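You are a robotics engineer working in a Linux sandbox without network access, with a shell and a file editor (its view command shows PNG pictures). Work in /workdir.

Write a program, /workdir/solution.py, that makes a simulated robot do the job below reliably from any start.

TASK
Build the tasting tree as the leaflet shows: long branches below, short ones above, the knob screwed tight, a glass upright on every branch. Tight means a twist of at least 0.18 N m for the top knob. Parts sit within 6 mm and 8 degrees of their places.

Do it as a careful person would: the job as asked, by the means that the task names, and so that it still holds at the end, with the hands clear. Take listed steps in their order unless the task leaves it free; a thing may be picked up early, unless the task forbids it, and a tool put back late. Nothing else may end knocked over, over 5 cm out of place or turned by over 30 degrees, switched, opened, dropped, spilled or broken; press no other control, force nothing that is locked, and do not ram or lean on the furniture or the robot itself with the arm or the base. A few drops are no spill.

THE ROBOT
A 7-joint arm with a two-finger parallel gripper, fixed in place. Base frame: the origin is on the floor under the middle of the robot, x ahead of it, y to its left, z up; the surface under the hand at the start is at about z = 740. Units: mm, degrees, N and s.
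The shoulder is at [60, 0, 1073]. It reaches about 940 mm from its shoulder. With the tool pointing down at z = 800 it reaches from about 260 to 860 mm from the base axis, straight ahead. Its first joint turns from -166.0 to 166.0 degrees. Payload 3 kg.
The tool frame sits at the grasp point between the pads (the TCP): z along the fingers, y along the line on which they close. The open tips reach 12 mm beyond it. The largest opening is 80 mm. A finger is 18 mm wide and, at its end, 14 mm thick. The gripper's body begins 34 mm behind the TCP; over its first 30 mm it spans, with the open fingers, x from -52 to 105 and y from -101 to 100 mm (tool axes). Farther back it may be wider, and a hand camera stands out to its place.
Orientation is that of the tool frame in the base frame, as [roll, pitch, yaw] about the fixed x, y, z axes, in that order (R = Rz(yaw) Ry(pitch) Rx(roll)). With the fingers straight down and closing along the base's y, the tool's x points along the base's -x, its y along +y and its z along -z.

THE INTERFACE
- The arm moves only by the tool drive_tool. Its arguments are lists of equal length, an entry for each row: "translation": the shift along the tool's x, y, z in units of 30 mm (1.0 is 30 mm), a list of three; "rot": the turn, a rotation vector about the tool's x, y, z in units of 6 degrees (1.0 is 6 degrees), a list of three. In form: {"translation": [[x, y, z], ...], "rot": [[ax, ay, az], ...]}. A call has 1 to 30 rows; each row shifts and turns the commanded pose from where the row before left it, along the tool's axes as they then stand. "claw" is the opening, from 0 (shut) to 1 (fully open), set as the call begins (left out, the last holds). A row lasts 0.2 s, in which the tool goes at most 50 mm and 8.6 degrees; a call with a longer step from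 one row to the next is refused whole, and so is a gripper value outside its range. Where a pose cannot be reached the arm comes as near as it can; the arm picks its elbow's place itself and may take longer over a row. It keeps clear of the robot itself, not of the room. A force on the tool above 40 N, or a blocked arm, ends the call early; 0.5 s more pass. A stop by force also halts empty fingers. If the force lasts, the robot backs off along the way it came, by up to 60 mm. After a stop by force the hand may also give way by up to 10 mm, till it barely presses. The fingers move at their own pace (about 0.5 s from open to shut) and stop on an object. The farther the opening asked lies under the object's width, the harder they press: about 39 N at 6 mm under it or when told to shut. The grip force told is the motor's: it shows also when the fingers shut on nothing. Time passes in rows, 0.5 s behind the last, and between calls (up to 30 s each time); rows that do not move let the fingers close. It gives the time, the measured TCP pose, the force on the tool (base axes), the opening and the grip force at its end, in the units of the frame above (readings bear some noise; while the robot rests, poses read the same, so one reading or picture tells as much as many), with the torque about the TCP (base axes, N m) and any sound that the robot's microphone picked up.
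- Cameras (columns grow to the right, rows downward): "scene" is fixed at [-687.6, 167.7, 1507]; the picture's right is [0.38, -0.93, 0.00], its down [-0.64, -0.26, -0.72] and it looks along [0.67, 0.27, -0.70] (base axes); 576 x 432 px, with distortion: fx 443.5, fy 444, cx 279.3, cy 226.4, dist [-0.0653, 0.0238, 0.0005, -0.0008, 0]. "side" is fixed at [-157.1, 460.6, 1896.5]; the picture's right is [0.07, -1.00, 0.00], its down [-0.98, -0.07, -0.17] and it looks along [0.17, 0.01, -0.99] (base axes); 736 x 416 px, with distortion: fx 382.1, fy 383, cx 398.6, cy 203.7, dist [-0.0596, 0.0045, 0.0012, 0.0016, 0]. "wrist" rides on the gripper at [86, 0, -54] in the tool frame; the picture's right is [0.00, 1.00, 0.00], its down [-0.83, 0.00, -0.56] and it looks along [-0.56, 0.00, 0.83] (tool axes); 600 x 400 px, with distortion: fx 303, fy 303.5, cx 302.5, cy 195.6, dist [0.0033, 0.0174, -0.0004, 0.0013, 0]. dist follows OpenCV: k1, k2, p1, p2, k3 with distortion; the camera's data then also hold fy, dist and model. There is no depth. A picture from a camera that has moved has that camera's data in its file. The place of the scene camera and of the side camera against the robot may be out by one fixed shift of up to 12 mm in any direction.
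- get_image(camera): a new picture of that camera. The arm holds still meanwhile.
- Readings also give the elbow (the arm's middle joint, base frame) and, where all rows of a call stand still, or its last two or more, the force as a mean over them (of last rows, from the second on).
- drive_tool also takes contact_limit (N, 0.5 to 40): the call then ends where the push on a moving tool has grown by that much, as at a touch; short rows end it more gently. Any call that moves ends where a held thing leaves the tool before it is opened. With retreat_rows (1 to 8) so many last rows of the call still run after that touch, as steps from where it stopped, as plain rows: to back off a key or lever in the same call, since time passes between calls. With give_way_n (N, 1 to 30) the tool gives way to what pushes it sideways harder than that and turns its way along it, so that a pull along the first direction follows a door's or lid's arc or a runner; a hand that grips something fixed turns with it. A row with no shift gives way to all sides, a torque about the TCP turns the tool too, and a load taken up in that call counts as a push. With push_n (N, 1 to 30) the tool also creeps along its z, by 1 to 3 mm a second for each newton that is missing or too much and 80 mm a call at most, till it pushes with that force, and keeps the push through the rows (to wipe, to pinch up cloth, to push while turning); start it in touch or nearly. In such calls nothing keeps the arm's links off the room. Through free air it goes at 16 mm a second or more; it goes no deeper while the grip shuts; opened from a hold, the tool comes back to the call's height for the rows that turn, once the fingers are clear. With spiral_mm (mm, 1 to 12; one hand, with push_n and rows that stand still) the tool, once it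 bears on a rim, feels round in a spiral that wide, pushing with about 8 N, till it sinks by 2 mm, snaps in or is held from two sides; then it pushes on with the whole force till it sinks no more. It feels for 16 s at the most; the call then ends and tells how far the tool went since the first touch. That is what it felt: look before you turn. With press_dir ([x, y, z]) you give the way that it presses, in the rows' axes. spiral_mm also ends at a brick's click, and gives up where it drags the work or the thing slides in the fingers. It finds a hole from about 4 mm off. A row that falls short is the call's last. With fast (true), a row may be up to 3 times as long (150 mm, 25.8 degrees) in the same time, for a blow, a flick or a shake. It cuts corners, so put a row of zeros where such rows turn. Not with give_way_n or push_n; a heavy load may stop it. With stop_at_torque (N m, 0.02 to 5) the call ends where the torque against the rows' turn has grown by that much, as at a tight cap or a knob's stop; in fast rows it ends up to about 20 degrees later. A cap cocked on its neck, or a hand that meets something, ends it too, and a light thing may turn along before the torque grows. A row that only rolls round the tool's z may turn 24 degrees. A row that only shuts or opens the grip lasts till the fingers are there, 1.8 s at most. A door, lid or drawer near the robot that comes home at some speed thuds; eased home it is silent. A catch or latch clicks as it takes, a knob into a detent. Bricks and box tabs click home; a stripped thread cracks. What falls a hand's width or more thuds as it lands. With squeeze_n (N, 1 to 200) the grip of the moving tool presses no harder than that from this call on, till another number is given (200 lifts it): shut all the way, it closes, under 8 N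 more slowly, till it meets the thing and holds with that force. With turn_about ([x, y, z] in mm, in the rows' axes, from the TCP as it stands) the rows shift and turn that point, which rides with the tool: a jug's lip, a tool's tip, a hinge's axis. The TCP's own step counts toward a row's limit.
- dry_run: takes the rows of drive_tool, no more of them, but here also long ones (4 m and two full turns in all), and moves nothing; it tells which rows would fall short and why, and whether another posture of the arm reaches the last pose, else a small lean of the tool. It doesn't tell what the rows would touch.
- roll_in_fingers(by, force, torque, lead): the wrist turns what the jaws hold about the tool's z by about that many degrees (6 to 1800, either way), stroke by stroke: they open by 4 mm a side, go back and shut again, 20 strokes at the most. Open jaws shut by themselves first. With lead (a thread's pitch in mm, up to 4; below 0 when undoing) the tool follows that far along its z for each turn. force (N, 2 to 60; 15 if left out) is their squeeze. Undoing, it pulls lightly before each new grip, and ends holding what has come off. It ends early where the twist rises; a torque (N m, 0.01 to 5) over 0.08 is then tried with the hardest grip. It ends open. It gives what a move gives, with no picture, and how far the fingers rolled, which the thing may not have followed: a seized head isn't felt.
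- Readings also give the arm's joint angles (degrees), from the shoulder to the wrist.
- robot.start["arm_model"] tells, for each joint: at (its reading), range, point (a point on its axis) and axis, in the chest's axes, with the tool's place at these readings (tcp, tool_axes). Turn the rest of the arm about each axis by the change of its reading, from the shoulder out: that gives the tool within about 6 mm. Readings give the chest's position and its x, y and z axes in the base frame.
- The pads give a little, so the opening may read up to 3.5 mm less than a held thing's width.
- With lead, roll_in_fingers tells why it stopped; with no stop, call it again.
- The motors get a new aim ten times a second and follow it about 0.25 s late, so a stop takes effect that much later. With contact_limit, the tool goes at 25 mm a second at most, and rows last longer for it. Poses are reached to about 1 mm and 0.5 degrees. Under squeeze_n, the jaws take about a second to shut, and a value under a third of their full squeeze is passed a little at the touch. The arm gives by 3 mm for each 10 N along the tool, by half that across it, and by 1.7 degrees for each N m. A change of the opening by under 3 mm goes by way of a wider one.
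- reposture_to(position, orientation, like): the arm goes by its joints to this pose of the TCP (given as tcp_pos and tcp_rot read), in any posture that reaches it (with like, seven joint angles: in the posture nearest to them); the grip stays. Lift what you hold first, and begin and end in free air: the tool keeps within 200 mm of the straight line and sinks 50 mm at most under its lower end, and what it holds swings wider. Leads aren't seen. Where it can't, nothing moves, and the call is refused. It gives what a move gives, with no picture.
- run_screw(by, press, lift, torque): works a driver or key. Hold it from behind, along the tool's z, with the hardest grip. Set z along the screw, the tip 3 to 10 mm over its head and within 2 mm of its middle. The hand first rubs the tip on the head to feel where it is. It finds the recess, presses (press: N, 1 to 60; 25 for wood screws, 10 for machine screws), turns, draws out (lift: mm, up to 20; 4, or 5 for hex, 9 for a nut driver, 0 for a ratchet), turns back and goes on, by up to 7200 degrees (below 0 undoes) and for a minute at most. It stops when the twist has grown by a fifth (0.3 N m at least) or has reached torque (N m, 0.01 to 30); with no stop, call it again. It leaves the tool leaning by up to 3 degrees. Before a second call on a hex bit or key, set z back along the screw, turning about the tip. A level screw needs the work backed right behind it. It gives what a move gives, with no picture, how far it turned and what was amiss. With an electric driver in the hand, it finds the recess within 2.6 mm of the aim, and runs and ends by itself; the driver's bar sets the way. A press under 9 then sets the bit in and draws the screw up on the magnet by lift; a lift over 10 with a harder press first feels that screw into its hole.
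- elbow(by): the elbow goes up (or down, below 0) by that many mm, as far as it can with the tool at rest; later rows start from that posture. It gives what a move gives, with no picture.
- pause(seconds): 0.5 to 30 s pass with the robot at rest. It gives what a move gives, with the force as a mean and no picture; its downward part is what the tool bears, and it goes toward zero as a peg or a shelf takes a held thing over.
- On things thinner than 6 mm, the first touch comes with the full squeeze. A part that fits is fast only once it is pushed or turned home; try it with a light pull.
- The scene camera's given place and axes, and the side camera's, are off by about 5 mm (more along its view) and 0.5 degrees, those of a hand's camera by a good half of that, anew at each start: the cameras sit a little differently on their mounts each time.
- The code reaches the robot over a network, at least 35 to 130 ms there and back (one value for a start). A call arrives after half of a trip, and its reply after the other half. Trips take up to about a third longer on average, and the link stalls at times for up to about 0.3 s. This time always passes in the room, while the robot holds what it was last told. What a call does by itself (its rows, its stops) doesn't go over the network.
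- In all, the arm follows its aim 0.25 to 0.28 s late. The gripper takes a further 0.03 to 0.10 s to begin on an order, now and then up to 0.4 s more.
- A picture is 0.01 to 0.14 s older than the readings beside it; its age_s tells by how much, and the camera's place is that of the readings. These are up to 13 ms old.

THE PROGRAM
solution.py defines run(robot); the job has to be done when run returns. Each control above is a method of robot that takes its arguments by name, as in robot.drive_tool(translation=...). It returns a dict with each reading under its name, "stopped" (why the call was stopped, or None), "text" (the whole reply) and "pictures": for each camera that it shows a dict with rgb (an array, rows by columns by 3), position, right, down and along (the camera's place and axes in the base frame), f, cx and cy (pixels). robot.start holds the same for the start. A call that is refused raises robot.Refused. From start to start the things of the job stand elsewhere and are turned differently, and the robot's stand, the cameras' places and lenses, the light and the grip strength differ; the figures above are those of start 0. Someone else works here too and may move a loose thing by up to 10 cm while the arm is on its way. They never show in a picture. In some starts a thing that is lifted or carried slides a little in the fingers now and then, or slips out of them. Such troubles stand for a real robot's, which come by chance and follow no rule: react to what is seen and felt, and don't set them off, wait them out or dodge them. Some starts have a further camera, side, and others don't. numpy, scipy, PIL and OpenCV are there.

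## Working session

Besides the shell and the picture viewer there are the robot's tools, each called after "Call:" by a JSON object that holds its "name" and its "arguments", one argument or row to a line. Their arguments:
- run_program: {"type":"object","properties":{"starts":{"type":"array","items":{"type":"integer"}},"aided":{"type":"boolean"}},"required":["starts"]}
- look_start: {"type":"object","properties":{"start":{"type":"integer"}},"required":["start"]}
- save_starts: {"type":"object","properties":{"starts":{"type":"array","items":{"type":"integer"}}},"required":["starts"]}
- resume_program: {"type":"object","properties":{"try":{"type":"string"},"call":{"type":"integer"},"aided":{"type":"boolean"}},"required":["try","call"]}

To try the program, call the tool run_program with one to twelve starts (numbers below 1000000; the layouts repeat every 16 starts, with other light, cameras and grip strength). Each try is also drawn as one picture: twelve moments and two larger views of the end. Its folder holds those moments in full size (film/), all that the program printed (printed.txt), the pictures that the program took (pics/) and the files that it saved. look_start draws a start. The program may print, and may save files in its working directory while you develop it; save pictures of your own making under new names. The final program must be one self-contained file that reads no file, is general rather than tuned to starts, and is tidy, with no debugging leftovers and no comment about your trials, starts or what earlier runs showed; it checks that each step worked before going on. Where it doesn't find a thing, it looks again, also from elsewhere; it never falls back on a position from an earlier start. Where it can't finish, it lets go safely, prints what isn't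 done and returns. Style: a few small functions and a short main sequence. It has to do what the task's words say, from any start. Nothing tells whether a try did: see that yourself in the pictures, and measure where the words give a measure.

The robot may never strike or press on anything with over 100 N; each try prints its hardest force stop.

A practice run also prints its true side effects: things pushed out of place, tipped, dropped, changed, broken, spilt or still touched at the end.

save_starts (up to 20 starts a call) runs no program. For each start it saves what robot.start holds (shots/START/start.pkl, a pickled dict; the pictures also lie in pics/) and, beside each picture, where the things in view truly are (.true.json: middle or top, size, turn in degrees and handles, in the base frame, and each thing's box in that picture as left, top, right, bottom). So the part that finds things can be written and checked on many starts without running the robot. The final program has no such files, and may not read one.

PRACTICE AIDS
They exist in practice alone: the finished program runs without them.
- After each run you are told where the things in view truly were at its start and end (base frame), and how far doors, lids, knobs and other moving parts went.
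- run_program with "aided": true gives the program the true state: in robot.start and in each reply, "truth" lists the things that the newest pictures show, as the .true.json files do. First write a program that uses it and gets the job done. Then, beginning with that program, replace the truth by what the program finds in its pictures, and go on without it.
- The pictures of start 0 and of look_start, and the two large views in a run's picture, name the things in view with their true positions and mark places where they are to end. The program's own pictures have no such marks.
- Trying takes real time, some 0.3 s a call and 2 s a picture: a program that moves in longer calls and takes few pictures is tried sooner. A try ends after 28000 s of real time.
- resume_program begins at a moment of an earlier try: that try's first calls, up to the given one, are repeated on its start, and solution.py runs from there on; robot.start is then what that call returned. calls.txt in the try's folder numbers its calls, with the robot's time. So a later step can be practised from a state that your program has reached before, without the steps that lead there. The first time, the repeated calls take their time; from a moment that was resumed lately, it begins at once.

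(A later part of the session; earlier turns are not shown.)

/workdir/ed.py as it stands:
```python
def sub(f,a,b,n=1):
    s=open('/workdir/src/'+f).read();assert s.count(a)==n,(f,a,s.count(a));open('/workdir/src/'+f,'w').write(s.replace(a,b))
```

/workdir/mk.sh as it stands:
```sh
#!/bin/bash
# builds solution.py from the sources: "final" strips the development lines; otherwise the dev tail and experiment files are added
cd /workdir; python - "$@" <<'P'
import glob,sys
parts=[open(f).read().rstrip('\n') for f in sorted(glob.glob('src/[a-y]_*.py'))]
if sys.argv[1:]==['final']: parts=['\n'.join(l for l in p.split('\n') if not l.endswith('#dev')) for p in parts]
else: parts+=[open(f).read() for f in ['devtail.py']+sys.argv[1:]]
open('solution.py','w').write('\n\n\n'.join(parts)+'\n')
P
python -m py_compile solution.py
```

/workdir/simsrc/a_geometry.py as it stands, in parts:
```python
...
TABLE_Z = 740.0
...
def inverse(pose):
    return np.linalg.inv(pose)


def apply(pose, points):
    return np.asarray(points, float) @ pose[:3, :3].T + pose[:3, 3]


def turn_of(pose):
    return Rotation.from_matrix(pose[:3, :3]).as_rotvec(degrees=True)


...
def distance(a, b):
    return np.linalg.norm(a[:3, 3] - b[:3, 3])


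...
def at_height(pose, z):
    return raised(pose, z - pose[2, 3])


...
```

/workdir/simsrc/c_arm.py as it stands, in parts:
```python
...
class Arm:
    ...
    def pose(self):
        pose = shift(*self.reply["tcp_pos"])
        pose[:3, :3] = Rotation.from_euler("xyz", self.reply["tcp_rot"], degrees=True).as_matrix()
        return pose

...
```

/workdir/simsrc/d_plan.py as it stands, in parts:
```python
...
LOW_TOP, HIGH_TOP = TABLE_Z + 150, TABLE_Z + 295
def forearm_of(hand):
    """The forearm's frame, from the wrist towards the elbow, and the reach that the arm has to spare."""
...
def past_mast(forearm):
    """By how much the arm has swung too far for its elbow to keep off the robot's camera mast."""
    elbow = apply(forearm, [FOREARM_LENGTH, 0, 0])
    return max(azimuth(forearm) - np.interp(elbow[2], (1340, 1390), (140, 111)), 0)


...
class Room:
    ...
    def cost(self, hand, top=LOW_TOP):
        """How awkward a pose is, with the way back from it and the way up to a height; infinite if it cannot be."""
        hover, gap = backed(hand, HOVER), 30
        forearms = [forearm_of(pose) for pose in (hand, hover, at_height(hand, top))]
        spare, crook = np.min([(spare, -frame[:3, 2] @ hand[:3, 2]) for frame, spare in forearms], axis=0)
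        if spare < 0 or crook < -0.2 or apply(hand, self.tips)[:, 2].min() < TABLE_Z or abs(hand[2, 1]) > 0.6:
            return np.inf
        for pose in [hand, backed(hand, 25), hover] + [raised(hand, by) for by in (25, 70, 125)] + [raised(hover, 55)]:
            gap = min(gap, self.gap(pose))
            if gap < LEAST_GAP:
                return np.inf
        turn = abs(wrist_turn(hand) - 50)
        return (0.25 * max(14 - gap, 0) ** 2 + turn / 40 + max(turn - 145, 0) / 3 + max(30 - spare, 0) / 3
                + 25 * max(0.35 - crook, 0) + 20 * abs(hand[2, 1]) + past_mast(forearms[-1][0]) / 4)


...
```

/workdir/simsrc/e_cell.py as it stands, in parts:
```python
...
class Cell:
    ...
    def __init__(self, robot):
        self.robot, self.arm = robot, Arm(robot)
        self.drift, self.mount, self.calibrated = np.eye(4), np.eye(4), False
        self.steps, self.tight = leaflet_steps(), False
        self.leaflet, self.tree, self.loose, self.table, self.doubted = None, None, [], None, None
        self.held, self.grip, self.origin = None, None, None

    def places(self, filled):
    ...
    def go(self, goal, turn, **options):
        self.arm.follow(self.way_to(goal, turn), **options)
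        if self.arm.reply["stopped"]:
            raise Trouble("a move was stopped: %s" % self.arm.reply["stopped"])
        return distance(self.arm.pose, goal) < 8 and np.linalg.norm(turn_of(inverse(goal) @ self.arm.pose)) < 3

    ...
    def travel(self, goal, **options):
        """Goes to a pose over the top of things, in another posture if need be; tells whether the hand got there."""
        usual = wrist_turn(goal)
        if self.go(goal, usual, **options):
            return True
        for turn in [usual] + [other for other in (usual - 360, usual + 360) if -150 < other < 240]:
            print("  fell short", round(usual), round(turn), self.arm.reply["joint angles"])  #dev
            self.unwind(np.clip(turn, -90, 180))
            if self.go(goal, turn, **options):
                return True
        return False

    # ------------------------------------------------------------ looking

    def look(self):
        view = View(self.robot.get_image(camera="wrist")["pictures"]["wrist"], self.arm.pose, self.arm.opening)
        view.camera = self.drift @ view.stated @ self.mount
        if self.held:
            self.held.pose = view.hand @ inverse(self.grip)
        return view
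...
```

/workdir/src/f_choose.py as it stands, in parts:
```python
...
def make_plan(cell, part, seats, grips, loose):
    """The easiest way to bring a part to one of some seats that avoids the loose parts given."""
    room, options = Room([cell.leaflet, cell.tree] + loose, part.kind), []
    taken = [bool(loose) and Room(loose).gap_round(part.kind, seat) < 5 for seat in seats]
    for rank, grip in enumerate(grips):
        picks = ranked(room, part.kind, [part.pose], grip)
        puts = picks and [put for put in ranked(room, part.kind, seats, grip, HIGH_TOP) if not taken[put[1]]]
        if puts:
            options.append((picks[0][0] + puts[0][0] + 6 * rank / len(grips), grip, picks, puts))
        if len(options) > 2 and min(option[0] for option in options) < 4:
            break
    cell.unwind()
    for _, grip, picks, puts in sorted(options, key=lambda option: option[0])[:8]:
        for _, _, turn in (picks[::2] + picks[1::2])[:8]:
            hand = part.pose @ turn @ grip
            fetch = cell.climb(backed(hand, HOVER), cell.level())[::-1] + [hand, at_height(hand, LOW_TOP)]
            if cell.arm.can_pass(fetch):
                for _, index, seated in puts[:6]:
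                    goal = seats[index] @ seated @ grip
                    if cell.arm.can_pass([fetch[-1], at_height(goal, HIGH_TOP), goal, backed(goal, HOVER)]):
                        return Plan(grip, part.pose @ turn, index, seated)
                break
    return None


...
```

View /workdir/runs/033_start46/film.png

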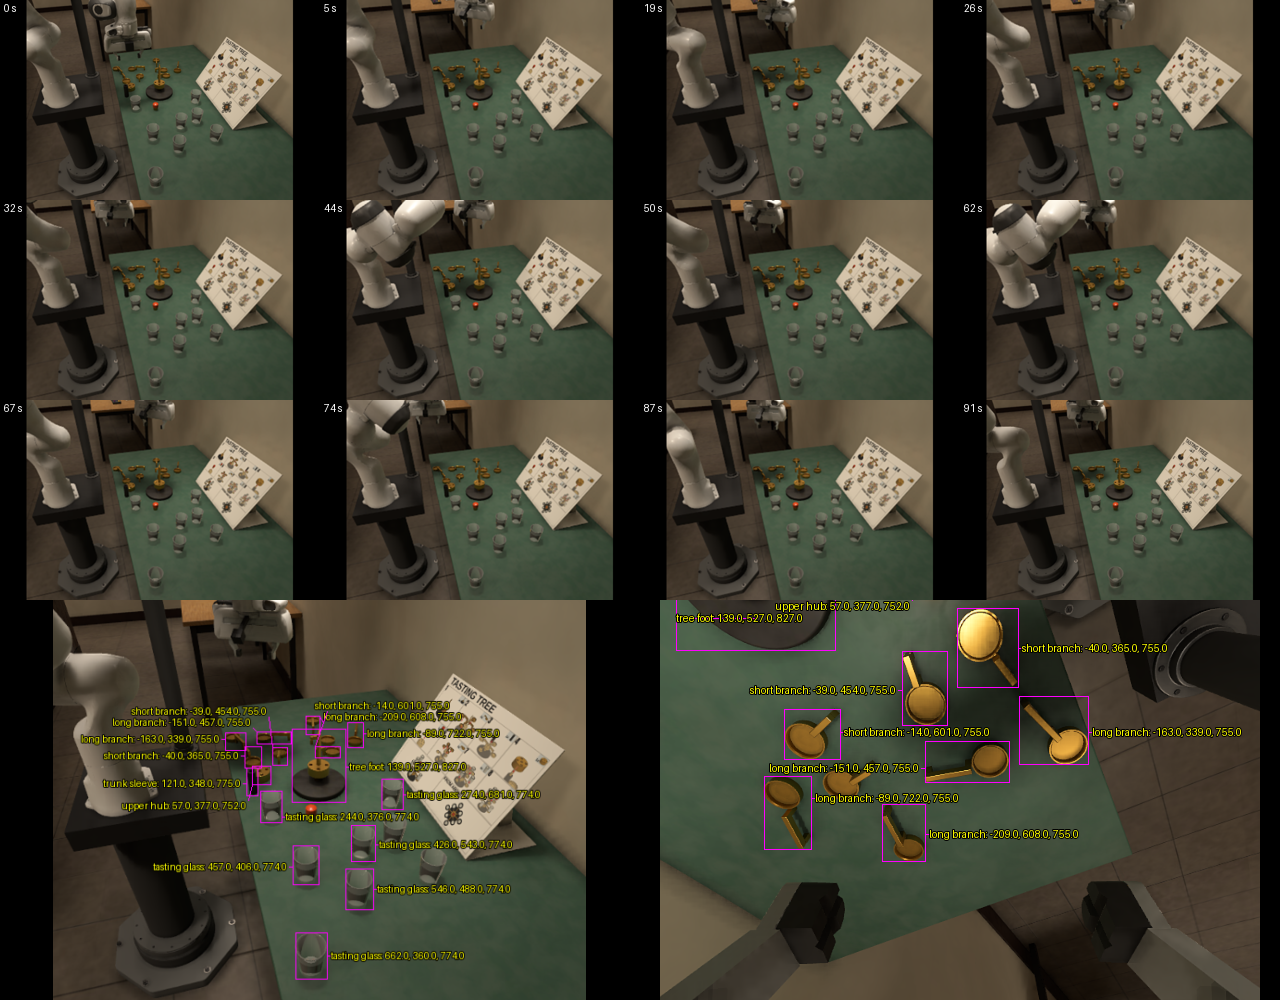

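```bash
cd /workdir; cp -r src src_old4; python - <<'E'
from ed import sub
sub('d_plan.py','''        forearms = [forearm_of(pose) for pose in (hand, hover, at_height(hand, top))]
        spare, crook = np.min([(spare, -frame[:3, 2] @ hand[:3, 2]) for frame, spare in forearms], axis=0)
        if spare < 0 or crook < -0.2 or apply(hand, self.tips)[:, 2].min() < TABLE_Z or abs(hand[2, 1]) > 0.6:
            return np.inf
''','''        if apply(hand, self.tips)[:, 2].min() < TABLE_Z or abs(hand[2, 1]) > 0.6:
            return np.inf
        forearms = [forearm_of(pose) for pose in (hand, hover, at_height(hand, top))]
        spare, crook = np.min([(spare, -frame[:3, 2] @ hand[:3, 2]) for frame, spare in forearms], axis=0)
        mast = max(past_mast(forearm_of(at_height(pose, max(pose[2, 3], LOW_TOP)))[0]) for pose in (hand, hover))
        if spare < 0 or crook < -0.2 or mast > 4:
            return np.inf
''')
sub('d_plan.py','''+ 20 * abs(hand[2, 1]) + past_mast(forearms[-1][0]) / 4)''','''+ 20 * abs(hand[2, 1]) + mast + past_mast(forearms[-1][0]) / 4)''')
sub('e_cell.py','''        self.held, self.grip, self.origin = None, None, None
''','''        self.held, self.grip, self.origin, self.unreached = None, None, None, []
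''')
sub('e_cell.py','''            if self.go(goal, turn, **options):
                return True
        return False
''','''            if self.go(goal, turn, **options):
                return True
        self.unreached.append(goal)
        return False

    def can_pass(self, goals):
        """Whether the arm reaches some poses, none of which lies over or under one that it has failed to reach."""
        return not any(distance(at_height(missed, goal[2, 3]), goal) < 15
                       and np.linalg.norm(turn_of(inverse(missed) @ goal)) < 6
                       for missed in self.unreached for goal in goals) and self.arm.can_pass(goals)
''')
sub('f_choose.py','if cell.arm.can_pass(fetch):','if cell.can_pass(fetch):')
sub('f_choose.py','if cell.arm.can_pass([fetch[-1]','if cell.can_pass([fetch[-1]')
E
./mk.sh; python d2.py runs/032_start46/p3.ck runs/032_start230/p3.ck runs/032_start46/p0.ck; cat lib.py freeze.sh simrun.py; grep -n "def at_height" -A6 src/a_geometry.py
```

```text
runs/032_start46/p3.ck long branch foot [139.27 526.47 740.58] [(84, 536, 78)] []
[-113.77  354.47  740.58] picks ['-', '-', '-', '-', 10, '-', 31, '-', '-', '-', '-', '-', '-', '-', '-', 11, '-', 11, '-', '-', '-', '-', '-', '-', 12, '-', 12, '-', '-', '-', '-', '-', '-'] 
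   puts [17, 8, '-', 8, '-', 8, '-', 9, '-', '-', '-', 8, 8, '-', 8, '-', 8, '-', 8, '-', 44, '-', '-', '-', '-', 15, '-', 14, '-', 12, '-', '-', '-']
[-113.77  354.47  740.58] picks ['-', '-', '-', '-', 10, '-', 11, '-', 16, '-', '-', '-', '-', '-', '-', 11, '-', 11, '-', 11, '-', '-', '-', '-', 12, '-', 9, '-', 9, '-', 9, '-', '-'] 
   puts [17, 8, '-', 8, '-', 8, '-', 8, '-', 8, '-', 8, 8, '-', 8, '-', 8, '-', 8, '-', 8, '-', '-', '-', '-', 15, '-', 14, '-', 12, '-', 9, '-']
plan False
runs/032_start230/p3.ck long branch foot [ 99.88 502.62 740.17] [(88, 503, 93)] []
[-189.61  353.02  740.17] picks ['-', '-', '-', '-', '-', '-', 16, '-', 24, '-', '-', '-', '-', '-', '-', '-', '-', 17, '-', 18, '-', '-', '-', '-', '-', '-', '-', '-', 15, '-', 16, '-', '-'] 
   puts [13, 4, '-', 4, '-', 4, '-', 4, '-', 4, '-', 4, 4, '-', 4, '-', 4, '-', 4, '-', 4, '-', '-', '-', '-', 11, '-', 10, '-', 8, '-', 6, '-']
[-189.61  353.02  740.17] picks ['-', '-', '-', '-', '-', '-', 16, '-', 24, '-', '-', '-', '-', '-', '-', '-', '-', 17, '-', 18, '-', '-', '-', '-', '-', '-', '-', '-', 15, '-', 16, '-', '-'] 
   puts [13, 4, '-', 4, '-', 4, '-', 4, '-', 4, '-', 4, 4, '-', 4, '-', 4, '-', 4, '-', 4, '-', '-', '-', '-', 11, '-', 10, '-', 8, '-', 6, '-']
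plan False
runs/032_start46/p0.ck long branch foot [139.35 526.62 740.58] [(79, 529, -98), (81, 553, -9), (84, 537, 78), (82, 512, 170)] []
[-136.46  505.93  740.58] picks [2, 3, 2, 19, 2, '-', 2, '-', 8, '-', '-', 2, 3, 2, '-', 2, '-', 2, '-', 2, '-', '-', 2, 2, 2, 8, 2, 16, 2, '-', 2, '-', '-'] 
   puts [10, 1, '-', 1, '-', 1, '-', 1, '-', 1, '-', 1, 1, '-', 1, '-', 1, '-', 1, '-', 1, '-', '-', '-', '-', 9, '-', 8, '-', 6, '-', 3, '-']
[-136.46  505.93  740.58] picks [2, 3, 2, 11, 2, '-', 2, '-', 8, '-', '-', 2, 3, 2, '-', 2, '-', 2, '-', 2, '-', '-', 2, 2, 2, 8, 2, 15, 2, '-', 2, '-', '-'] 
   puts [10, 1, '-', 1, '-', 1, '-', 1, '-', 1, '-', 1, 1, '-', 1, '-', 1, '-', 1, '-', 1, '-', '-', '-', '-', 9, '-', 8, '-', 6, '-', 3, '-']
plan True
[-159.52  595.24  740.58] picks [17, 17, 17, 17, 17, 20, 20, '-', 30, '-', '-', 17, 17, 17, 17, 17, 17, 20, '-', 24, '-', '-', 18, 18, 18, 18, 18, 18, 20, '-', 32, '-', '-'] 
   puts [10, 1, '-', 1, '-', 1, '-', 1, '-', 1, '-', 1, 1, '-', 1, '-', 1, '-', 1, '-', 1, '-', '-', '-', '-', 9, '-', 8, '-', 6, '-', 3, '-']
[-159.52  595.24  740.58] picks [17, 17, 17, 17, 17, 20, 20, '-', 30, '-', '-', 17, 17, 17, 17, 17, 17, 20, '-', 24, '-', '-', 18, 18, 18, 18, 18, 18, 20, '-', 24, '-', '-'] 
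   puts [10, 1, '-', 1, '-', 1, '-', 1, '-', 1, '-', 1, 1, '-', 1, '-', 1, '-', 1, '-', 1, '-', '-', '-', '-', 9, '-', 8, '-', 6, '-', 3, '-']
plan True
[-114.77  353.99  740.58] picks ['-', '-', '-', '-', 11, '-', 28, '-', '-', '-', '-', '-', '-', '-', '-', 12, '-', 12, '-', 45, '-', '-', '-', '-', 12, '-', 13, '-', '-', '-', '-', '-', '-'] 
   puts [10, 1, '-', 1, '-', 1, '-', 1, '-', 1, '-', 1, 1, '-', 1, '-', 1, '-', 1, '-', 1, '-', '-', '-', '-', 9, '-', 8, '-', 6, '-', 3, '-']
[-114.77  353.99  740.58] picks ['-', '-', '-', '-', 11, '-', 11, '-', 16, '-', '-', '-', '-', '-', '-', 12, '-', 12, '-', 11, '-', '-', '-', '-', 12, '-', 9, '-', 9, '-', 9, '-', '-'] 
   puts [10, 1, '-', 1, '-', 1, '-', 1, '-', 1, '-', 1, 1, '-', 1, '-', 1, '-', 1, '-', 1, '-', '-', '-', '-', 9, '-', 8, '-', 6, '-', 3, '-']
plan False
[-134.46  742.64  740.58] picks [0, 0, 0, 0, '-', 3, '-', '-', '-', '-', '-', 0, 0, 0, 0, '-', 0, '-', '-', '-', '-', '-', 0, 0, 3, 0, '-', 0, '-', '-', '-', '-', '-'] 
   puts [10, 1, '-', 1, '-', 1, '-', 1, '-', 1, '-', 1, 1, '-', 1, '-', 1, '-', 1, '-', 1, '-', '-', '-', '-', 9, '-', 8, '-', 6, '-', 3, '-']
[-134.46  742.64  740.58] picks [0, 0, 0, 0, '-', 3, '-', '-', '-', '-', '-', 0, 0, 0, 0, '-', 0, '-', '-', '-', '-', '-', 0, 0, 3, 0, '-', 0, '-', '-', '-', '-', '-'] 
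   puts [10, 1, '-', 1, '-', 1, '-', 1, '-', 1, '-', 1, 1, '-', 1, '-', 1, '-', 1, '-', 1, '-', '-', '-', '-', 9, '-', 8, '-', 6, '-', 3, '-']
plan True
"dev: loads the sources as one module"
import glob as _g
for _f in sorted(_g.glob('/workdir/src/[a-y]_*.py')): exec(compile(open(_f).read(),_f,'exec'))
np.set_printoptions(precision=2,suppress=True,linewidth=170)
import devlog,json,pickle
from mont import mont
def pose_of(r):
    p=shift(*r['tcp_pos']);p[:3,:3]=Rotation.from_euler('xyz',r['tcp_rot'],degrees=True).as_matrix();return p
def views_of(d,mount=np.eye(4),drift=(0,0,0),keep=lambda i,r:True):
    L=devlog.load(d);V=[];last=None
    for i,(n,k,r) in enumerate(L):
        if not isinstance(r,dict): continue
        if 'tcp_pos' in r: last=r
        if 'wrist' in (r.get('pictures') or {}) and keep(i,last):
            v=View(r['pictures']['wrist'],pose_of(last),last['gripper_width']);v.camera=shift(*drift)@v.stated@mount;v.call=i;v.truth=r.get('truth');V.append(v)
    return V,L
NAMES={'tree foot':'foot','trunk sleeve':'sleeve','upper hub':'hub','tasting glass':'glass'}
def truth_part(t):
    k=NAMES.get(t['name'],t['name']);c=t['centre'];p=shift(c[0],c[1],c[2]-t['size'][2]/2,rz=t['yaw'])
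    if 'branch' in k: p=p@shift(-(t['size'][0]/2-3.7))
    return Part(k,p)
def draw(view,parts,Z=1,others=None,crop=False,size=400):
    im=(255*(view.lens['rgb'][:,:,::-1]/255.)**.7).astype(np.uint8);uv=[view.outline(p,parts if others is None else others)[1] for p in parts];uv=np.vstack(uv+[np.zeros((0,2))])
    if crop and len(uv):
        lo,hi=uv.min(0),uv.max(0);Z=size/((hi-lo).max()+24);m=(lo+hi)/2;A=np.array([[Z,0,size/2-Z*m[0]],[0,Z,size/2-Z*m[1]]]);sz=(size,size)
    elif crop: return np.zeros((size,size,3),np.uint8)
    else: A=np.array([[Z,0,0],[0,Z,0.]]);sz=(int(im.shape[1]*Z),int(im.shape[0]*Z))
    im=cv2.warpAffine(im,A,sz,flags=cv2.INTER_CUBIC)
    for u in uv: cv2.circle(im,tuple(np.round((A@np.r_[u,1])*16).astype(int).tolist()),12 if Z>1.2 else 6,(255,0,255),-1,cv2.LINE_AA,4)
    return im
def survey_dir(s): return f'/workdir/runs/00{7 if s<8 else 8}_start{s}'
#!/bin/bash
# frozen copy of the sources for background simulations
cd /workdir; rm -rf simsrc; cp -r src simsrc; sed 's#/workdir/src/#/workdir/simsrc/#' lib.py > simlib.py; sed 's#/workdir/lib.py#/workdir/simlib.py#' sim.py > simrun.py
"offline: the planner and the paths, on a kinematic stand-in"
exec(open('/workdir/simlib.py').read())
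import sys,time,builtins
def trace(*a): pass
def tell(*a): pass
def save(*a): pass
LOG=[];OUT=[]
def print(*a): OUT.append(' '.join(map(str,a)))
class Fake:
    class Refused(Exception): pass
    def __init__(s,start):
        s.pose=pose_of(start);s.w=80;s.clock=0;s.turn=wrist_turn(s.pose);s.start=s.reply();s.cell=None;s.min={}
    def reply(s):
        return dict(tcp_pos=s.pose[:3,3].tolist(),tcp_rot=Rotation.from_matrix(s.pose[:3,:3]).as_euler('xyz',degrees=True).tolist(),gripper_width=s.w,wrist_force=[0,0,0],stopped=None,clock=s.clock,**{'joint angles':[0]*6+[-s.turn]})
    def note(s,k,v):
        import inspect as I
        if v<s.min.get(k,(1e9,))[0]: s.min[k]=(round(float(v),1),len(s.cell.places(True)),[f.function for f in I.stack(0) if f.function in('pick','set_down','look_at_tree','lower','tighten','look_round','release')][:1])
    def drive_tool(s,translation,rot,claw=None,**k):
        assert len(translation)<=30
        c=s.cell
        if claw is not None: s.w=claw*80 if claw else 0
        if c.held and s.w==0: s.w=HANDLING[c.held.kind].width
        others=[p for p in c.besides(c.held) if p is not TARGET[0]];room=Room(others);room.boxes=np.array([(b.frame[:3,3],b.half) for b in PALM+fingers(s.w or HANDLING[TARGET[0].kind].width if TARGET[0] else s.w or 30)])
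        for t,w in zip(translation,rot):
            assert np.linalg.norm(t)*30<=50 and np.linalg.norm(w)*6<=8.6
            s.pose=s.pose@shift(*np.array(t)*30,*np.array(w)*6);s.clock+=.2
            s.turn+=wrap(wrist_turn(s.pose)-s.turn)
            if np.any(t) or np.any(w):
                if TARGET[1]: continue
                s.note('hand',room.gap(s.pose) if s.pose[2,3]>770 or room.gap(s.pose)<2 else 30);(room.gap(s.pose)<1) and OUT.append(f'way hit {len(c.places(True))} z{s.pose[2,3]:.0f} w{s.w} {c.held and c.held.kind} {[p.kind for p in others if (lambda r:(setattr(r,"boxes",room.boxes),r.gap(s.pose))[1])(Room([p]))<1][:2]}');s.note('crook',-10*forearm_of(s.pose)[0][:3,2]@s.pose[:3,2]);s.note('spare',forearm_of(s.pose)[1]);s.note('wrist',min(s.turn+135,235-s.turn))
                if c.held:
                    P=s.pose@inverse(c.grip);near=np.linalg.norm((P[:3,3]-c.tree.at)[:2])<110 and np.hypot(*t[:2])<.2
                    s.note('held',Room([p for p in others if not(near and p is c.tree)]).gap_round(c.held.kind,P))
        s.clock+=.5;return s.reply()
    def dry_run(s,translation,rot):
        p=s.pose
        for t,w in zip(translation,rot): p=p@shift(*np.array(t)*30,*np.array(w)*6)
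        return {'would fall short':1} if not -135<wrist_turn(p)<236 else {}
TARGET=[None,False]
_reach=reach_for
def reach_for(cell,part,grip):
    TARGET[0]=part;return _reach(cell,part,grip)
_pick=pick
def pick(cell,part,plan):
    LOG.append((part.kind,round(float(np.degrees(np.arccos(-plan.grip[2,2]))))));_pick(cell,part,plan);TARGET[0]=None
Cell.look=lambda s:None
Cell.refit=lambda *a:True
def check_hold(*a): pass
def check_grip(*a): pass
def is_other_length(*a): return False
def support(*a): return 1,100
def push_home(cell,seat): cell.arm.move(raised(seat@cell.grip,HANDLING[cell.held.kind].stop),5.);return True
def roll_tight(cell): return True
_t=tighten
_sf=shift_foot
def shift_foot(cell,way):
    OUT.append(f'way {way}');TARGET[1]=True;_sf(cell,way);TARGET[:]=None,False
def tighten(cell,place):
    TARGET[1]=True;_t(cell,place);TARGET[1]=False
def layout(s):
    try: return pickle.load(open(f'v/lay{s}.pkl','rb'))
    except FileNotFoundError: pass
    V,L=views_of(survey_dir(s),pickle.load(open(f'v/mount{s}.pkl','rb')))
    d=dict(start={k:L[0][2][k] for k in('tcp_pos','tcp_rot')},table=table_top(V[:7],20.),P=[(k,p) for k,p,sc in pickle.load(open(f'v/parts{s}.pkl','rb')) if sc>.45])
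    pickle.dump(d,open(f'v/lay{s}.pkl','wb'));return d
def simulate(s,seed=0,edit=None):
    d=layout(s);P=[Part(k,p.copy()) for k,p in d['P']];robot=Fake(d['start']);cell=robot.cell=Cell(robot);LOG.clear();OUT.clear()
    cell.leaflet=[p for p in P if p.kind=='leaflet'][0];cell.tree=[p for p in P if p.kind=='foot'][0];cell.loose=[p for p in P if p.kind not in('foot','leaflet')];cell.table=d['table']
    rng=np.random.default_rng(seed*100+s);note=''
    if seed:
        m=cell.tree if seed%2 else cell.loose[rng.integers(19)];old=m.pose;eq=ConvexHull(cell.table[:,:2]).equations
        for _ in range(300):
            m.pose=shift(rz=rng.uniform(0,360))@shift(rng.uniform(40,100));m.pose=shift(*m.pose[:3,3])@old@shift(rz=rng.uniform(-25,25))
            if Room(cell.besides(m)).gap_round(m.kind,m.pose)>4 and (m.cloud[:,:2]@eq[:,:2].T+eq[:,2]).max()<0 and KDTree(m.cloud[:,:2]).query(cell.leaflet.cloud[:,:2])[0].min()>6: break
        else: m.pose=old
        note=f'moved {m.kind} by {distance(old,m.pose):.0f}'
    if edit: note+=edit(cell,rng)
    cell.survey=lambda:cell.look_round(np.r_[cell.tree.at[:2],cell.top()-105]);cell.inspect=cell.survey
    t=time.time();res='ok'
    try: build(cell)
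    except Trouble as e: res='FAIL '+str(e)
    builtins.print(s,seed,note,res,len(cell.places(True)),'foot r',round(radius_of(cell.tree.pose)),'parks',sum('Moving a' in o for o in OUT),[o for o in OUT if 'way' in o][:3],'t',round(robot.clock),'cpu',round(time.time()-t),robot.min,''.join(f'{k[0]}{l or ""} ' for k,l in LOG),flush=True)
    return cell
if __name__=='__main__':
    for seed in eval(sys.argv[2]):
        for s in eval(sys.argv[1]): simulate(s,seed)
68:def at_height(pose, z):
69-    return raised(pose, z - pose[2, 3])
70-
71-
72-def backed(hand, by):
73-    return hand @ shift(z=-by)
74-
```

```bash
cd /workdir; sed -i "s/s.note('spare',forearm_of(s.pose)\[1\]);/s.note('spare',forearm_of(s.pose)[1]);s.note('mast',-past_mast(forearm_of(s.pose)[0]));/" sim.py; ./freeze.sh; nohup python simrun.py "range(16)" "[0]" > v/sim6.txt 2>&1 &
cd /workdir; ./mk.sh
```

```text
(no output)
```

Call:
{"name": "run_program", "arguments": {
  "starts": [22,30,32,24]
}}

```text
start 22: the program ran to its end; ended at 1212 s after 484 calls; force stops 0; side effects: none; picture: runs/034_start22/film.png
truly, at the start (base frame, mm): tree foot middle [100.0, 503.0, 827.0], turned 0.0 degrees; trunk sleeve middle [112.0, 363.0, 775.0], turned -108.0 degrees; upper hub middle [362.0, 301.0, 752.0], turned -134.0 degrees; long branch middle [-239.0, 340.0, 755.0], turned -163.0 degrees; tasting glass middle [443.0, 667.0, 774.0], turned -119.0 degrees; long branch middle [-196.0, 429.0, 755.0], turned 172.0 degrees; tasting glass middle [194.0, 639.0, 774.0], turned -18.0 degrees; long branch middle [-277.0, 512.0, 755.0], turned -174.0 degrees; tasting glass middle [247.0, 490.0, 774.0], turned -146.0 degrees; long branch middle [-248.0, 602.0, 755.0], turned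 -180.0 degrees; tasting glass middle [499.0, 506.0, 774.0], turned -50.0 degrees; short branch middle [-41.0, 335.0, 755.0], turned -103.0 degrees; tasting glass middle [578.0, 354.0, 774.0], turned 17.0 degrees; short branch middle [-140.0, 536.0, 755.0], turned 77.0 degrees; tasting glass middle [376.0, 522.0, 774.0], turned 1.0 degrees; short branch middle [-228.0, 717.0, 755.0], turned -176.0 degrees
truly, at the end (base frame, mm): tree foot middle [100.0, 503.0, 827.0], turned 0.0 degrees; trunk sleeve middle [100.0, 503.0, 844.0], turned -112.0 degrees; upper hub middle [101.0, 503.0, 891.0], turned -135.0 degrees; long branch middle [27.0, 503.0, 804.0], turned 180.0 degrees; tasting glass middle [155.0, 448.0, 921.0], turned -90.0 degrees; long branch middle [174.0, 503.0, 804.0], turned 0.0 degrees; tasting glass middle [-5.0, 504.0, 826.0], turned 57.0 degrees; long branch middle [100.0, 576.0, 804.0], turned 90.0 degrees; tasting glass middle [47.0, 449.0, 921.0], turned -100.0 degrees; long branch middle [100.0, 430.0, 804.0], turned -90.0 degrees; tasting glass middle [46.0, 558.0, 921.0], turned -20.0 degrees; short branch middle [142.0, 544.0, 899.0], turned 45.0 degrees; tasting glass middle [155.0, 557.0, 921.0], turned 62.0 degrees; short branch middle [59.0, 461.0, 899.0], turned -135.0 degrees; tasting glass middle [99.0, 397.0, 826.0], turned -15.0 degrees; short branch middle [59.0, 545.0, 899.0], turned 135.0 degrees
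  0.    0.    0.  ] 0.77/128
shut t 1096.1 F [-0.22 -0.03 -0.12] w 50.5 [0.16 2.25 0.53 0.1  0.   0.3 ]  
  inhand glass #108 [ 0.12 -0.05  0.88  0.07 -0.49  0.  ] 0.63/114
  refit foot #109 [-0.68 -0.2   0.    0.    0.   -0.42] 0.59/893
  inhand glass #110 [ 0.31  0.08 -0.27 -0.05 -0.06  0.  ] 0.73/115
  tree under the hand 0.66/807
pushed t 1115.0 F [-0.1  0.4 -0.1] w 50.7 [ 0.2   0.52  0.96  0.03 -0.04  0.09] row 13: the force on the tool changed b 
  refit glass #111 [ 1.14 -0.5  -0.29 -0.07  0.99 -0.  ] 0.69/100
CK p17 call 440 t 1119.5 real 1433
  refit glass #112 [ 0.02 -0.01  0.    0.    0.    0.  ] 0.75/129
shut t 1133.9 F [-0.07 -0.1  -0.13] w 48.6 [ 0.26  0.44 -0.47  0.1  -0.2   0.1 ]  
  inhand glass #113 [ 0.56  0.14 -0.01  0.03 -0.31  0.  ] 0.62/100
  refit foot #114 [-0.27  0.11  0.    0.    0.    0.17] 0.60/1252
  inhand glass #115 [-0.87 -0.48  0.51 -0.07 -0.01  0.  ] 0.64/102
  tree under the hand 0.50/1024
pushed t 1152.6 F [0.1 0.1 1.1] w 48.6 [ 0.3  -0.13  1.77 -0.17 -0.1  -0.09] row 12: the force on the tool changed b 
  refit glass #116 [-0.86  0.17  1.05  0.04  1.29 -0.  ] 0.64/100
CK p18 call 457 t 1157.1 real 1488
  refit glass #117 [0.14 0.18 0.   0.   0.   0.  ] 0.76/129
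shut t 1170.3 F [0.15 0.11 0.1 ] w 51.2 [ 0.17 -1.26 -0.07  0.2   0.   -0.  ]  
  inhand glass #118 [ 0.42  0.11  0.35 -0.02 -0.59  0.  ] 0.63/111
  refit foot #119 [-0.25  0.25  0.    0.    0.   -0.11] 0.53/1372
  inhand glass #120 [ 0.4  -0.38  0.01 -0.16 -0.03  0.  ] 0.74/112
  tree under the hand 0.59/1053
pushed t 1190.0 F [ 0.3 -0.6  1. ] w 51.2 [ 0.42  0.76  2.35  0.13 -0.2  -0.43] row 10: the force on the tool changed b 
pushed t 1191.2 F [ 0.  -0.4  1.9] w 51.2 [ 0.32  0.86  2.35  0.22 -0.19  0.07] row 3: the force on the tool changed by 
  refit glass #121 [ 1.36 -0.37  1.   -0.18  0.15  0.  ] 0.65/100
  refit foot #122 [-0.08  0.2   0.    0.    0.    0.07] 0.58/7942
  refit glass #123 [ 0.54 -0.    0.22 -0.1   0.44  0.  ] 0.72/228
  refit glass #124 [ 1.96  0.81 -0.4   0.08  0.97 -0.  ] 0.75/254
  refit glass #125 [ 0.73 -0.84 -0.11 -0.01 -0.01  0.  ] 0.73/190
  refit glass #126 [ 1.57 -1.21 -0.94  0.02  0.59 -0.  ] 0.77/249
  refit glass #127 [-0.06 -0.26  1.13 -0.08  0.82  0.  ] 0.71/362
  refit glass #128 [ 0.12 -0.53  0.2   0.05  1.47  0.  ] 0.70/328
  refit glass #129 [ 0.26  0.26  1.81 -0.01  0.63  0.  ] 0.72/368
  refit glass #130 [ 0.57  0.44 -0.58  0.08  1.68 -0.  ] 0.71/313
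The tree is built, with the knob tight and a glass on every branch.

start 30: the program ran to its end; ended at 1150 s after 458 calls; force stops 1, the hardest at 40 N; side effects: none; picture: runs/034_start30/film.png
truly, at the start (base frame, mm): tree foot middle [139.0, 527.0, 827.0], turned -18.0 degrees; trunk sleeve middle [121.0, 348.0, 775.0], turned -62.0 degrees; upper hub middle [57.0, 377.0, 752.0], turned -83.0 degrees; long branch middle [-163.0, 339.0, 755.0], turned -162.0 degrees; tasting glass middle [274.0, 681.0, 774.0], turned -63.0 degrees; long branch middle [-151.0, 457.0, 755.0], turned -109.0 degrees; tasting glass middle [662.0, 360.0, 774.0], turned 0.0 degrees; long branch middle [-89.0, 722.0, 755.0], turned -24.0 degrees; tasting glass middle [426.0, 543.0, 774.0], turned 128.0 degrees; long branch middle [-209.0, 608.0, 755.0], turned 166.0 degrees; tasting glass middle [457.0, 406.0, 774.0], turned 30.0 degrees; short branch middle [-40.0, 365.0, 755.0], turned 12.0 degrees; tasting glass middle [244.0, 376.0, 774.0], turned -134.0 degrees; short branch middle [-39.0, 454.0, 755.0], turned 165.0 degrees; tasting glass middle [546.0, 488.0, 774.0], turned 179.0 degrees; short branch middle [-14.0, 601.0, 755.0], turned 98.0 degrees
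truly, at the end (base frame, mm): tree foot middle [139.0, 527.0, 827.0], turned -18.0 degrees; trunk sleeve middle [140.0, 526.0, 844.0], turned -81.0 degrees; upper hub middle [139.0, 526.0, 891.0], turned -153.0 degrees; long branch middle [70.0, 550.0, 804.0], turned 162.0 degrees; tasting glass middle [39.0, 559.0, 826.0], turned -36.0 degrees; long branch middle [209.0, 504.0, 804.0], turned -18.0 degrees; tasting glass middle [209.0, 562.0, 921.0], turned 58.0 degrees; long branch middle [162.0, 596.0, 804.0], turned 72.0 degrees; tasting glass middle [173.0, 629.0, 826.0], turned -56.0 degrees; long branch middle [117.0, 457.0, 804.0], turned -108.0 degrees; tasting glass middle [104.0, 594.0, 921.0], turned 71.0 degrees; short branch middle [113.0, 579.0, 899.0], turned 117.0 degrees; tasting glass middle [241.0, 494.0, 826.0], turned -124.0 degrees; short branch middle [166.0, 474.0, 899.0], turned -63.0 degrees; tasting glass middle [174.0, 458.0, 921.0], turned -140.0 degrees; short branch middle [192.0, 553.0, 899.0], turned 27.0 degrees
0.11  1.   -0.87 -0.05  0.97 -0.  ] 0.70/100
CK p16 call 398 t 1023.7 real 1320
  refit glass #99 [-0.15 -0.36  0.    0.    0.    0.  ] 0.77/129
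shut t 1037.1 F [-0.13  0.04 -0.2 ] w 51.3 [-0.77 -0.64 -0.3   0.1   0.1  -0.2 ]  
  inhand glass #100 [ 0.98  0.26 -0.05  0.44 -0.32  0.  ] 0.64/93
  refit foot #101 [-0.28 -0.25  0.    0.    0.    0.23] 0.57/1549
  inhand glass #102 [-0.81 -0.44  1.   -0.59 -0.26  0.01] 0.70/96
  tree under the hand 0.60/939
pushed t 1055.1 F [0.5 0.6 1.4] w 51.1 [ 0.41  0.22  0.58  0.1  -0.01  0.01] row 13: the force on the tool changed b 
  refit glass #103 [ 1.43  0.41  1.25 -0.02  1.06  0.  ] 0.77/100
CK p17 call 415 t 1059.5 real 1364
  refit glass #104 [-0.09 -0.47  0.    0.    0.    0.  ] 0.73/129
shut t 1072.4 F [0.   0.05 0.05] w 49.3 [-1.27  0.27 -0.3  -0.22 -0.2  -0.1 ]  
  inhand glass #105 [ 0.43 -0.4   0.76 -0.25 -0.77 -0.05] 0.66/105
  refit foot #106 [ 0.22 -0.08  0.    0.    0.    0.09] 0.59/1038
  inhand glass #107 [ 1.26  0.68 -0.19  0.17 -0.14  0.03] 0.70/102
  tree under the hand 0.50/887
pushed t 1091.8 F [ 0.2 -0.2  1.3] w 49.1 [-0.53  1.05  1.64 -0.03  0.18  0.08] row 12: the force on the tool changed b 
  refit glass #108 [ 0.05 -1.12  0.87 -0.16  0.71  0.  ] 0.69/100
CK p18 call 433 t 1096.4 real 1411
  refit glass #109 [ 0.82 -0.15  0.    0.    0.    0.  ] 0.76/128
shut t 1110.5 F [ 0.05 -0.06  0.04] w 49.1 [-0.14  1.26 -0.2  -0.1   0.   -0.  ]  
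  inhand glass #110 [ 0.71  0.63 -0.14  0.27 -0.43 -0.  ] 0.63/86
  refit foot #111 [-0.64 -0.78  0.    0.    0.    0.05] 0.60/1408
  inhand glass #112 [-0.42 -0.23  0.68 -0.04  0.05  0.  ] 0.70/87
  tree under the hand 0.55/1075
pushed t 1129.5 F [0.3 0.  1. ] w 49.1 [-0.    0.87  1.16 -0.02  0.21 -0.01] row 13: the force on the tool changed b 
  refit glass #113 [ 0.53  0.26  0.9  -0.04  0.79 -0.  ] 0.73/100
  refit foot #114 [ 0.   -0.32  0.    0.    0.    0.05] 0.58/7941
  refit glass #115 [ 0.29  0.75 -0.81  0.06  1.01 -0.  ] 0.68/215
  refit glass #116 [ 2.41  0.5  -0.22  0.06  0.11 -0.  ] 0.73/245
  refit glass #117 [ 2.03  0.02  1.64 -0.02 -0.73 -0.  ] 0.73/176
  refit glass #118 [ 0.73  0.21  1.7  -0.01  0.14 -0.  ] 0.79/257
  refit glass #119 [ 0.98  0.35  0.49 -0.25  0.58  0.  ] 0.73/344
  refit glass #120 [-0.29  1.43 -0.52  0.2   1.21 -0.  ] 0.73/375
  refit glass #121 [-0.79  0.03  1.38  0.12  1.08  0.  ] 0.75/327
  refit glass #122 [ 0.04 -0.24 -0.02 -0.07  1.33 -0.  ] 0.72/361
The tree is built, with the knob tight and a glass on every branch.

start 32: the program ran to its end; ended at 1318 s after 536 calls; force stops 0; side effects: none; picture: runs/034_start32/film.png
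truly, at the start (base frame, mm): tree foot middle [26.0, 573.0, 827.0], turned -9.0 degrees; trunk sleeve middle [222.0, 544.0, 775.0], turned -141.0 degrees; upper hub middle [28.0, 370.0, 752.0], turned 48.0 degrees; long branch middle [-280.0, 357.0, 755.0], turned 168.0 degrees; tasting glass middle [429.0, 474.0, 774.0], turned 180.0 degrees; long branch middle [-292.0, 569.0, 755.0], turned -83.0 degrees; tasting glass middle [556.0, 566.0, 774.0], turned 154.0 degrees; long branch middle [-275.0, 724.0, 755.0], turned -81.0 degrees; tasting glass middle [345.0, 373.0, 774.0], turned -39.0 degrees; long branch middle [-403.0, 580.0, 755.0], turned -53.0 degrees; tasting glass middle [220.0, 620.0, 774.0], turned 71.0 degrees; short branch middle [-164.0, 416.0, 755.0], turned 65.0 degrees; tasting glass middle [247.0, 411.0, 774.0], turned 111.0 degrees; short branch middle [-60.0, 400.0, 755.0], turned 95.0 degrees; tasting glass middle [155.0, 401.0, 774.0], turned -8.0 degrees; short branch middle [-133.0, 529.0, 755.0], turned -163.0 degrees
truly, at the end (base frame, mm): tree foot middle [57.0, 506.0, 827.0], turned -9.0 degrees; trunk sleeve middle [57.0, 506.0, 844.0], turned -125.0 degrees; upper hub middle [57.0, 505.0, 891.0], turned -144.0 degrees; long branch middle [130.0, 494.0, 804.0], turned -9.0 degrees; tasting glass middle [119.0, 550.0, 921.0], turned 157.0 degrees; long branch middle [69.0, 578.0, 804.0], turned 81.0 degrees; tasting glass middle [-5.0, 458.0, 921.0], turned -170.0 degrees; long branch middle [46.0, 433.0, 804.0], turned -99.0 degrees; tasting glass middle [105.0, 444.0, 921.0], turned -18.0 degrees; long branch middle [-15.0, 517.0, 804.0], turned 171.0 degrees; tasting glass middle [-47.0, 521.0, 826.0], turned 138.0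 degrees; short branch middle [10.0, 470.0, 899.0], turned -144.0 degrees; tasting glass middle [73.0, 609.0, 826.0], turned 29.0 degrees; short branch middle [22.0, 553.0, 899.0], turned 126.0 degrees; tasting glass middle [163.0, 491.0, 826.0], turned 13.0 degrees; short branch middle [92.0, 458.0, 899.0], turned -54.0 degrees
 -0.  ] row 8: the force on the tool changed by 
  refit glass #118 [-0.32 -0.76  0.    0.    0.    0.  ] 0.80/128
Moving a glass to a free spot.
  refit glass #119 [ 0.08 -0.28 -0.96 -0.    0.   -0.  ] 0.71/128
shut t 1197.0 F [-0.05 -0.07 -0.13] w 49.6 [-0.19  1.14  0.89  0.04  0.22  0.1 ]  
  inhand glass #120 [-0.73 -0.87  1.45 -0.06  1.14  0.14] 0.75/63
set down t 1218.3 F [ 0.2  0.  -0.8] w 49.1 [-0.28  0.43  0.13  0.13 -0.18 -0.06] row 9: the force on the tool changed by 
  refit glass #121 [ 1.91 -0.15  0.    0.    0.    0.  ] 0.58/127
CK p17 call 491 t 1223.0 real 1528
  refit glass #122 [0.19 0.26 0.   0.   0.   0.  ] 0.79/129
shut t 1239.8 F [-0.13 -0.06  0.11] w 51.2 [ 0.25  0.45  1.06 -0.1  -0.1  -0.  ]  
  inhand glass #123 [ 0.54 -0.65  0.24  0.06 -0.18 -0.  ] 0.67/112
  refit foot #124 [ 0.42  0.11  0.    0.    0.   -0.04] 0.61/1530
  inhand glass #125 [ 0.16 -0.27 -0.23 -0.1  -0.    0.  ] 0.72/111
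  tree under the hand 0.52/1106
pushed t 1258.1 F [0.1 0.1 1.1] w 51.1 [ 0.27  1.02  1.08 -0.11  0.05 -0.06] row 13: the force on the tool changed b 
  refit glass #126 [-0.08 -0.49 -0.55 -0.07  1.24 -0.  ] 0.74/100
CK p18 call 509 t 1262.5 real 1576
  unwind [ 52.  -8.  44. 122.   6.  64. -50.] 1266.2 [ 94.  -5.   4. 122.   0.  63. -45.] 1268.2
  refit glass #127 [-0.27 -0.21  0.    0.    0.    0.  ] 0.80/128
shut t 1279.3 F [-0.05 -0.06  0.04] w 48.7 [-0.55  0.18 -1.24 -0.3  -0.2   0.2 ]  
  inhand glass #128 [-0.28 -0.88  0.3  -0.19 -0.16 -0.  ] 0.70/112
  refit foot #129 [ 1.39 -0.87  0.    0.    0.    0.02] 0.67/1673
  inhand glass #130 [-0.17  0.49  0.26  0.18  0.22  0.  ] 0.76/114
  tree under the hand 0.57/1039
pushed t 1297.8 F [-0.1  0.   1.4] w 48.7 [-0.23 -0.12  1.99 -0.02 -0.06  0.08] row 11: the force on the tool changed b 
  refit glass #131 [ 0.18  0.04  1.09 -0.03  0.74 -0.  ] 0.70/100
  refit foot #132 [0.12 0.01 0.   0.   0.   0.09] 0.61/7917
  refit glass #133 [-0.08  0.73  1.16  0.04  0.33 -0.  ] 0.77/227
  refit glass #134 [-1.47 -0.35 -0.03  0.    0.8  -0.  ] 0.76/245
  refit glass #135 [-0.78  0.52 -0.15  0.1   0.42 -0.  ] 0.75/182
  refit glass #136 [ 1.3   0.56  0.12 -0.09  0.45 -0.  ] 0.82/270
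  refit glass #137 [-0.68  0.16  1.68  0.02  1.29 -0.  ] 0.75/362
  refit glass #138 [-1.86 -0.42  0.79 -0.08  1.73  0.  ] 0.73/358
  refit glass #139 [-0.33  0.73  0.56  0.06  1.79  0.  ] 0.78/340
  refit glass #140 [-0.1   0.94  2.42 -0.2   0.87 -0.  ] 0.75/355
The tree is built, with the knob tight and a glass on every branch.

start 24: the program ran to its end; ended at 637 s after 294 calls; force stops 0; side effects: none; picture: runs/034_start24/film.png
truly, at the start (base frame, mm): tree foot middle [150.0, 553.0, 827.0], turned 0.0 degrees; trunk sleeve middle [309.0, 364.0, 775.0], turned 170.0 degrees; upper hub middle [151.0, 707.0, 752.0], turned -63.0 degrees; long branch middle [-128.0, 362.0, 755.0], turned 19.0 degrees; tasting glass middle [162.0, 425.0, 774.0], turned 154.0 degrees; long branch middle [-256.0, 493.0, 755.0], turned -160.0 degrees; tasting glass middle [293.0, 602.0, 774.0], turned 143.0 degrees; long branch middle [-215.0, 741.0, 755.0], turned -173.0 degrees; tasting glass middle [397.0, 716.0, 774.0], turned -68.0 degrees; long branch middle [-295.0, 630.0, 755.0], turned 75.0 degrees; tasting glass middle [314.0, 450.0, 774.0], turned -114.0 degrees; short branch middle [66.0, 391.0, 755.0], turned 118.0 degrees; tasting glass middle [476.0, 370.0, 774.0], turned 100.0 degrees; short branch middle [57.0, 693.0, 755.0], turned -105.0 degrees; tasting glass middle [468.0, 508.0, 774.0], turned -45.0 degrees; short branch middle [-115.0, 497.0, 755.0], turned -70.0 degrees
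truly, at the end (base frame, mm): tree foot middle [150.0, 553.0, 827.0], turned 0.0 degrees; trunk sleeve middle [309.0, 364.0, 775.0], turned 170.0 degrees; upper hub middle [421.0, 600.0, 752.0], turned 0.0 degrees; long branch middle [-59.0, 341.0, 755.0], turned 16.0 degrees; tasting glass middle [539.0, 440.0, 774.0], turned 109.0 degrees; long branch middle [150.0, 480.0, 805.0], turned -90.0 degrees; tasting glass middle [293.0, 602.0, 774.0], turned 143.0 degrees; long branch middle [224.0, 553.0, 805.0], turned 0.0 degrees; tasting glass middle [397.0, 716.0, 774.0], turned -68.0 degrees; long branch middle [77.0, 553.0, 805.0], turned 180.0 degrees; tasting glass middle [314.0, 450.0, 774.0], turned -114.0 degrees; short branch middle [-282.0, 643.0, 755.0], turned 118.0 degrees; tasting glass middle [476.0, 370.0, 774.0], turned 100.0 degrees; short branch middle [57.0, 693.0, 755.0], turned -105.0 degrees; tasting glass middle [468.0, 508.0, 774.0], turned -45.0 degrees; short branch middle [-115.0, 497.0, 755.0], turned -70.0 degrees
t #34 [0.66 0.96 0.   0.   0.   0.15] 0.74/4121
  refit long branch #35 [-1.78 -2.69  0.91 -0.03 -0.15 -4.49] 0.01/850
['s', 's', 'l', 's', 'k', 's', 'g', 'g', 'g', 'g', 'h', 'g', 'g', 'g', 'g', 's']
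CK p3 call 181 t 377.1 real 480
Setback: found no long branch that can be brought to the tree.
  refit foot #36 [-0.69 -1.07  0.    0.    0.   -0.18] 0.73/3760
  refit foot #37 [0.7  0.94 0.   0.   0.   0.22] 0.74/4151
  refit long branch #38 [-2.72 -2.4   0.73  0.    0.05 -5.16] 0.02/813
['s', 's', 's', 'l', 'k', 's', 'g', 'g', 'h', 'g', 'g', 'g', 'g', 'g', 'g', 's']
CK p3 call 204 t 427.0 real 541
Setback: found no long branch that can be brought to the tree.
  refit foot #39 [-0.86 -0.52  0.    0.    0.   -0.33] 0.73/3807
  refit foot #40 [0.81 0.6  0.   0.   0.   0.33] 0.74/4150
  refit long branch #41 [-2.7  -2.75  0.09  0.01  0.24 -4.54] 0.02/812
['s', 's', 'l', 's', 'k', 's', 'g', 'g', 'g', 'h', 'g', 'g', 'g', 'g', 'g', 's']
CK p3 call 227 t 478.0 real 595
Setback: found no long branch that can be brought to the tree.
  refit foot #42 [-0.88 -1.03  0.    0.    0.   -0.22] 0.73/3788
  refit foot #43 [0.9  0.89 0.   0.   0.   0.2 ] 0.74/4149
  refit long branch #44 [ 3.69 -2.92  0.41  0.    0.06 -4.93] 0.02/829
['s', 's', 'l', 's', 'k', 's', 'g', 'g', 'h', 'g', 'g', 'g', 'g', 'g', 'g', 's']
CK p3 call 250 t 527.6 real 656
Setback: found no long branch that can be brought to the tree.
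  refit foot #45 [-0.88 -0.8   0.    0.    0.   -0.28] 0.73/3780
  refit foot #46 [0.89 0.76 0.   0.   0.   0.27] 0.73/4136
  refit long branch #47 [-2.33 -2.44 -0.07 -0.01  0.25 -4.83] 0.02/813
['s', 's', 's', 'l', 's', 'k', 's', 'g', 'g', 'h', 'g', 'g', 'g', 'g', 'g', 'g']
Moving a short branch to a free spot.
  refit short branch #48 [ 1.44 -0.65  0.    0.    0.    0.29] 0.74/229
  kinds short branch dict_values([np.float64(72.69551253432611), np.float64(100.29288899295777)])
shut t 603.2 F [-0.06 -0.09  0.04] w 7.3 [-0.82  0.63 -0.16 -0.12  0.   -0.1 ]  
set down t 618.4 F [1.2 0.5 0.3] w 7.2 [-0.39 -0.45 -0.1   0.11 -0.2   0.08] row 8: the force on the tool changed by 
  refit short branch #49 [-0.74  0.35  0.    0.    0.   -0.28] 0.68/218
CK p3 call 287 t 622.8 real 753
  refit long branch #50 [-5.26  2.    0.    0.    0.   -0.04] 0.01/261
Setback: the long branch is not where it was.
Not done: 1 x long branch not in place; 1 x sleeve not in place; 1 x hub not in place; 1 x knob not in place; 4 x short branch not in place; 8 x glass not in place; the knob is not tight.
```

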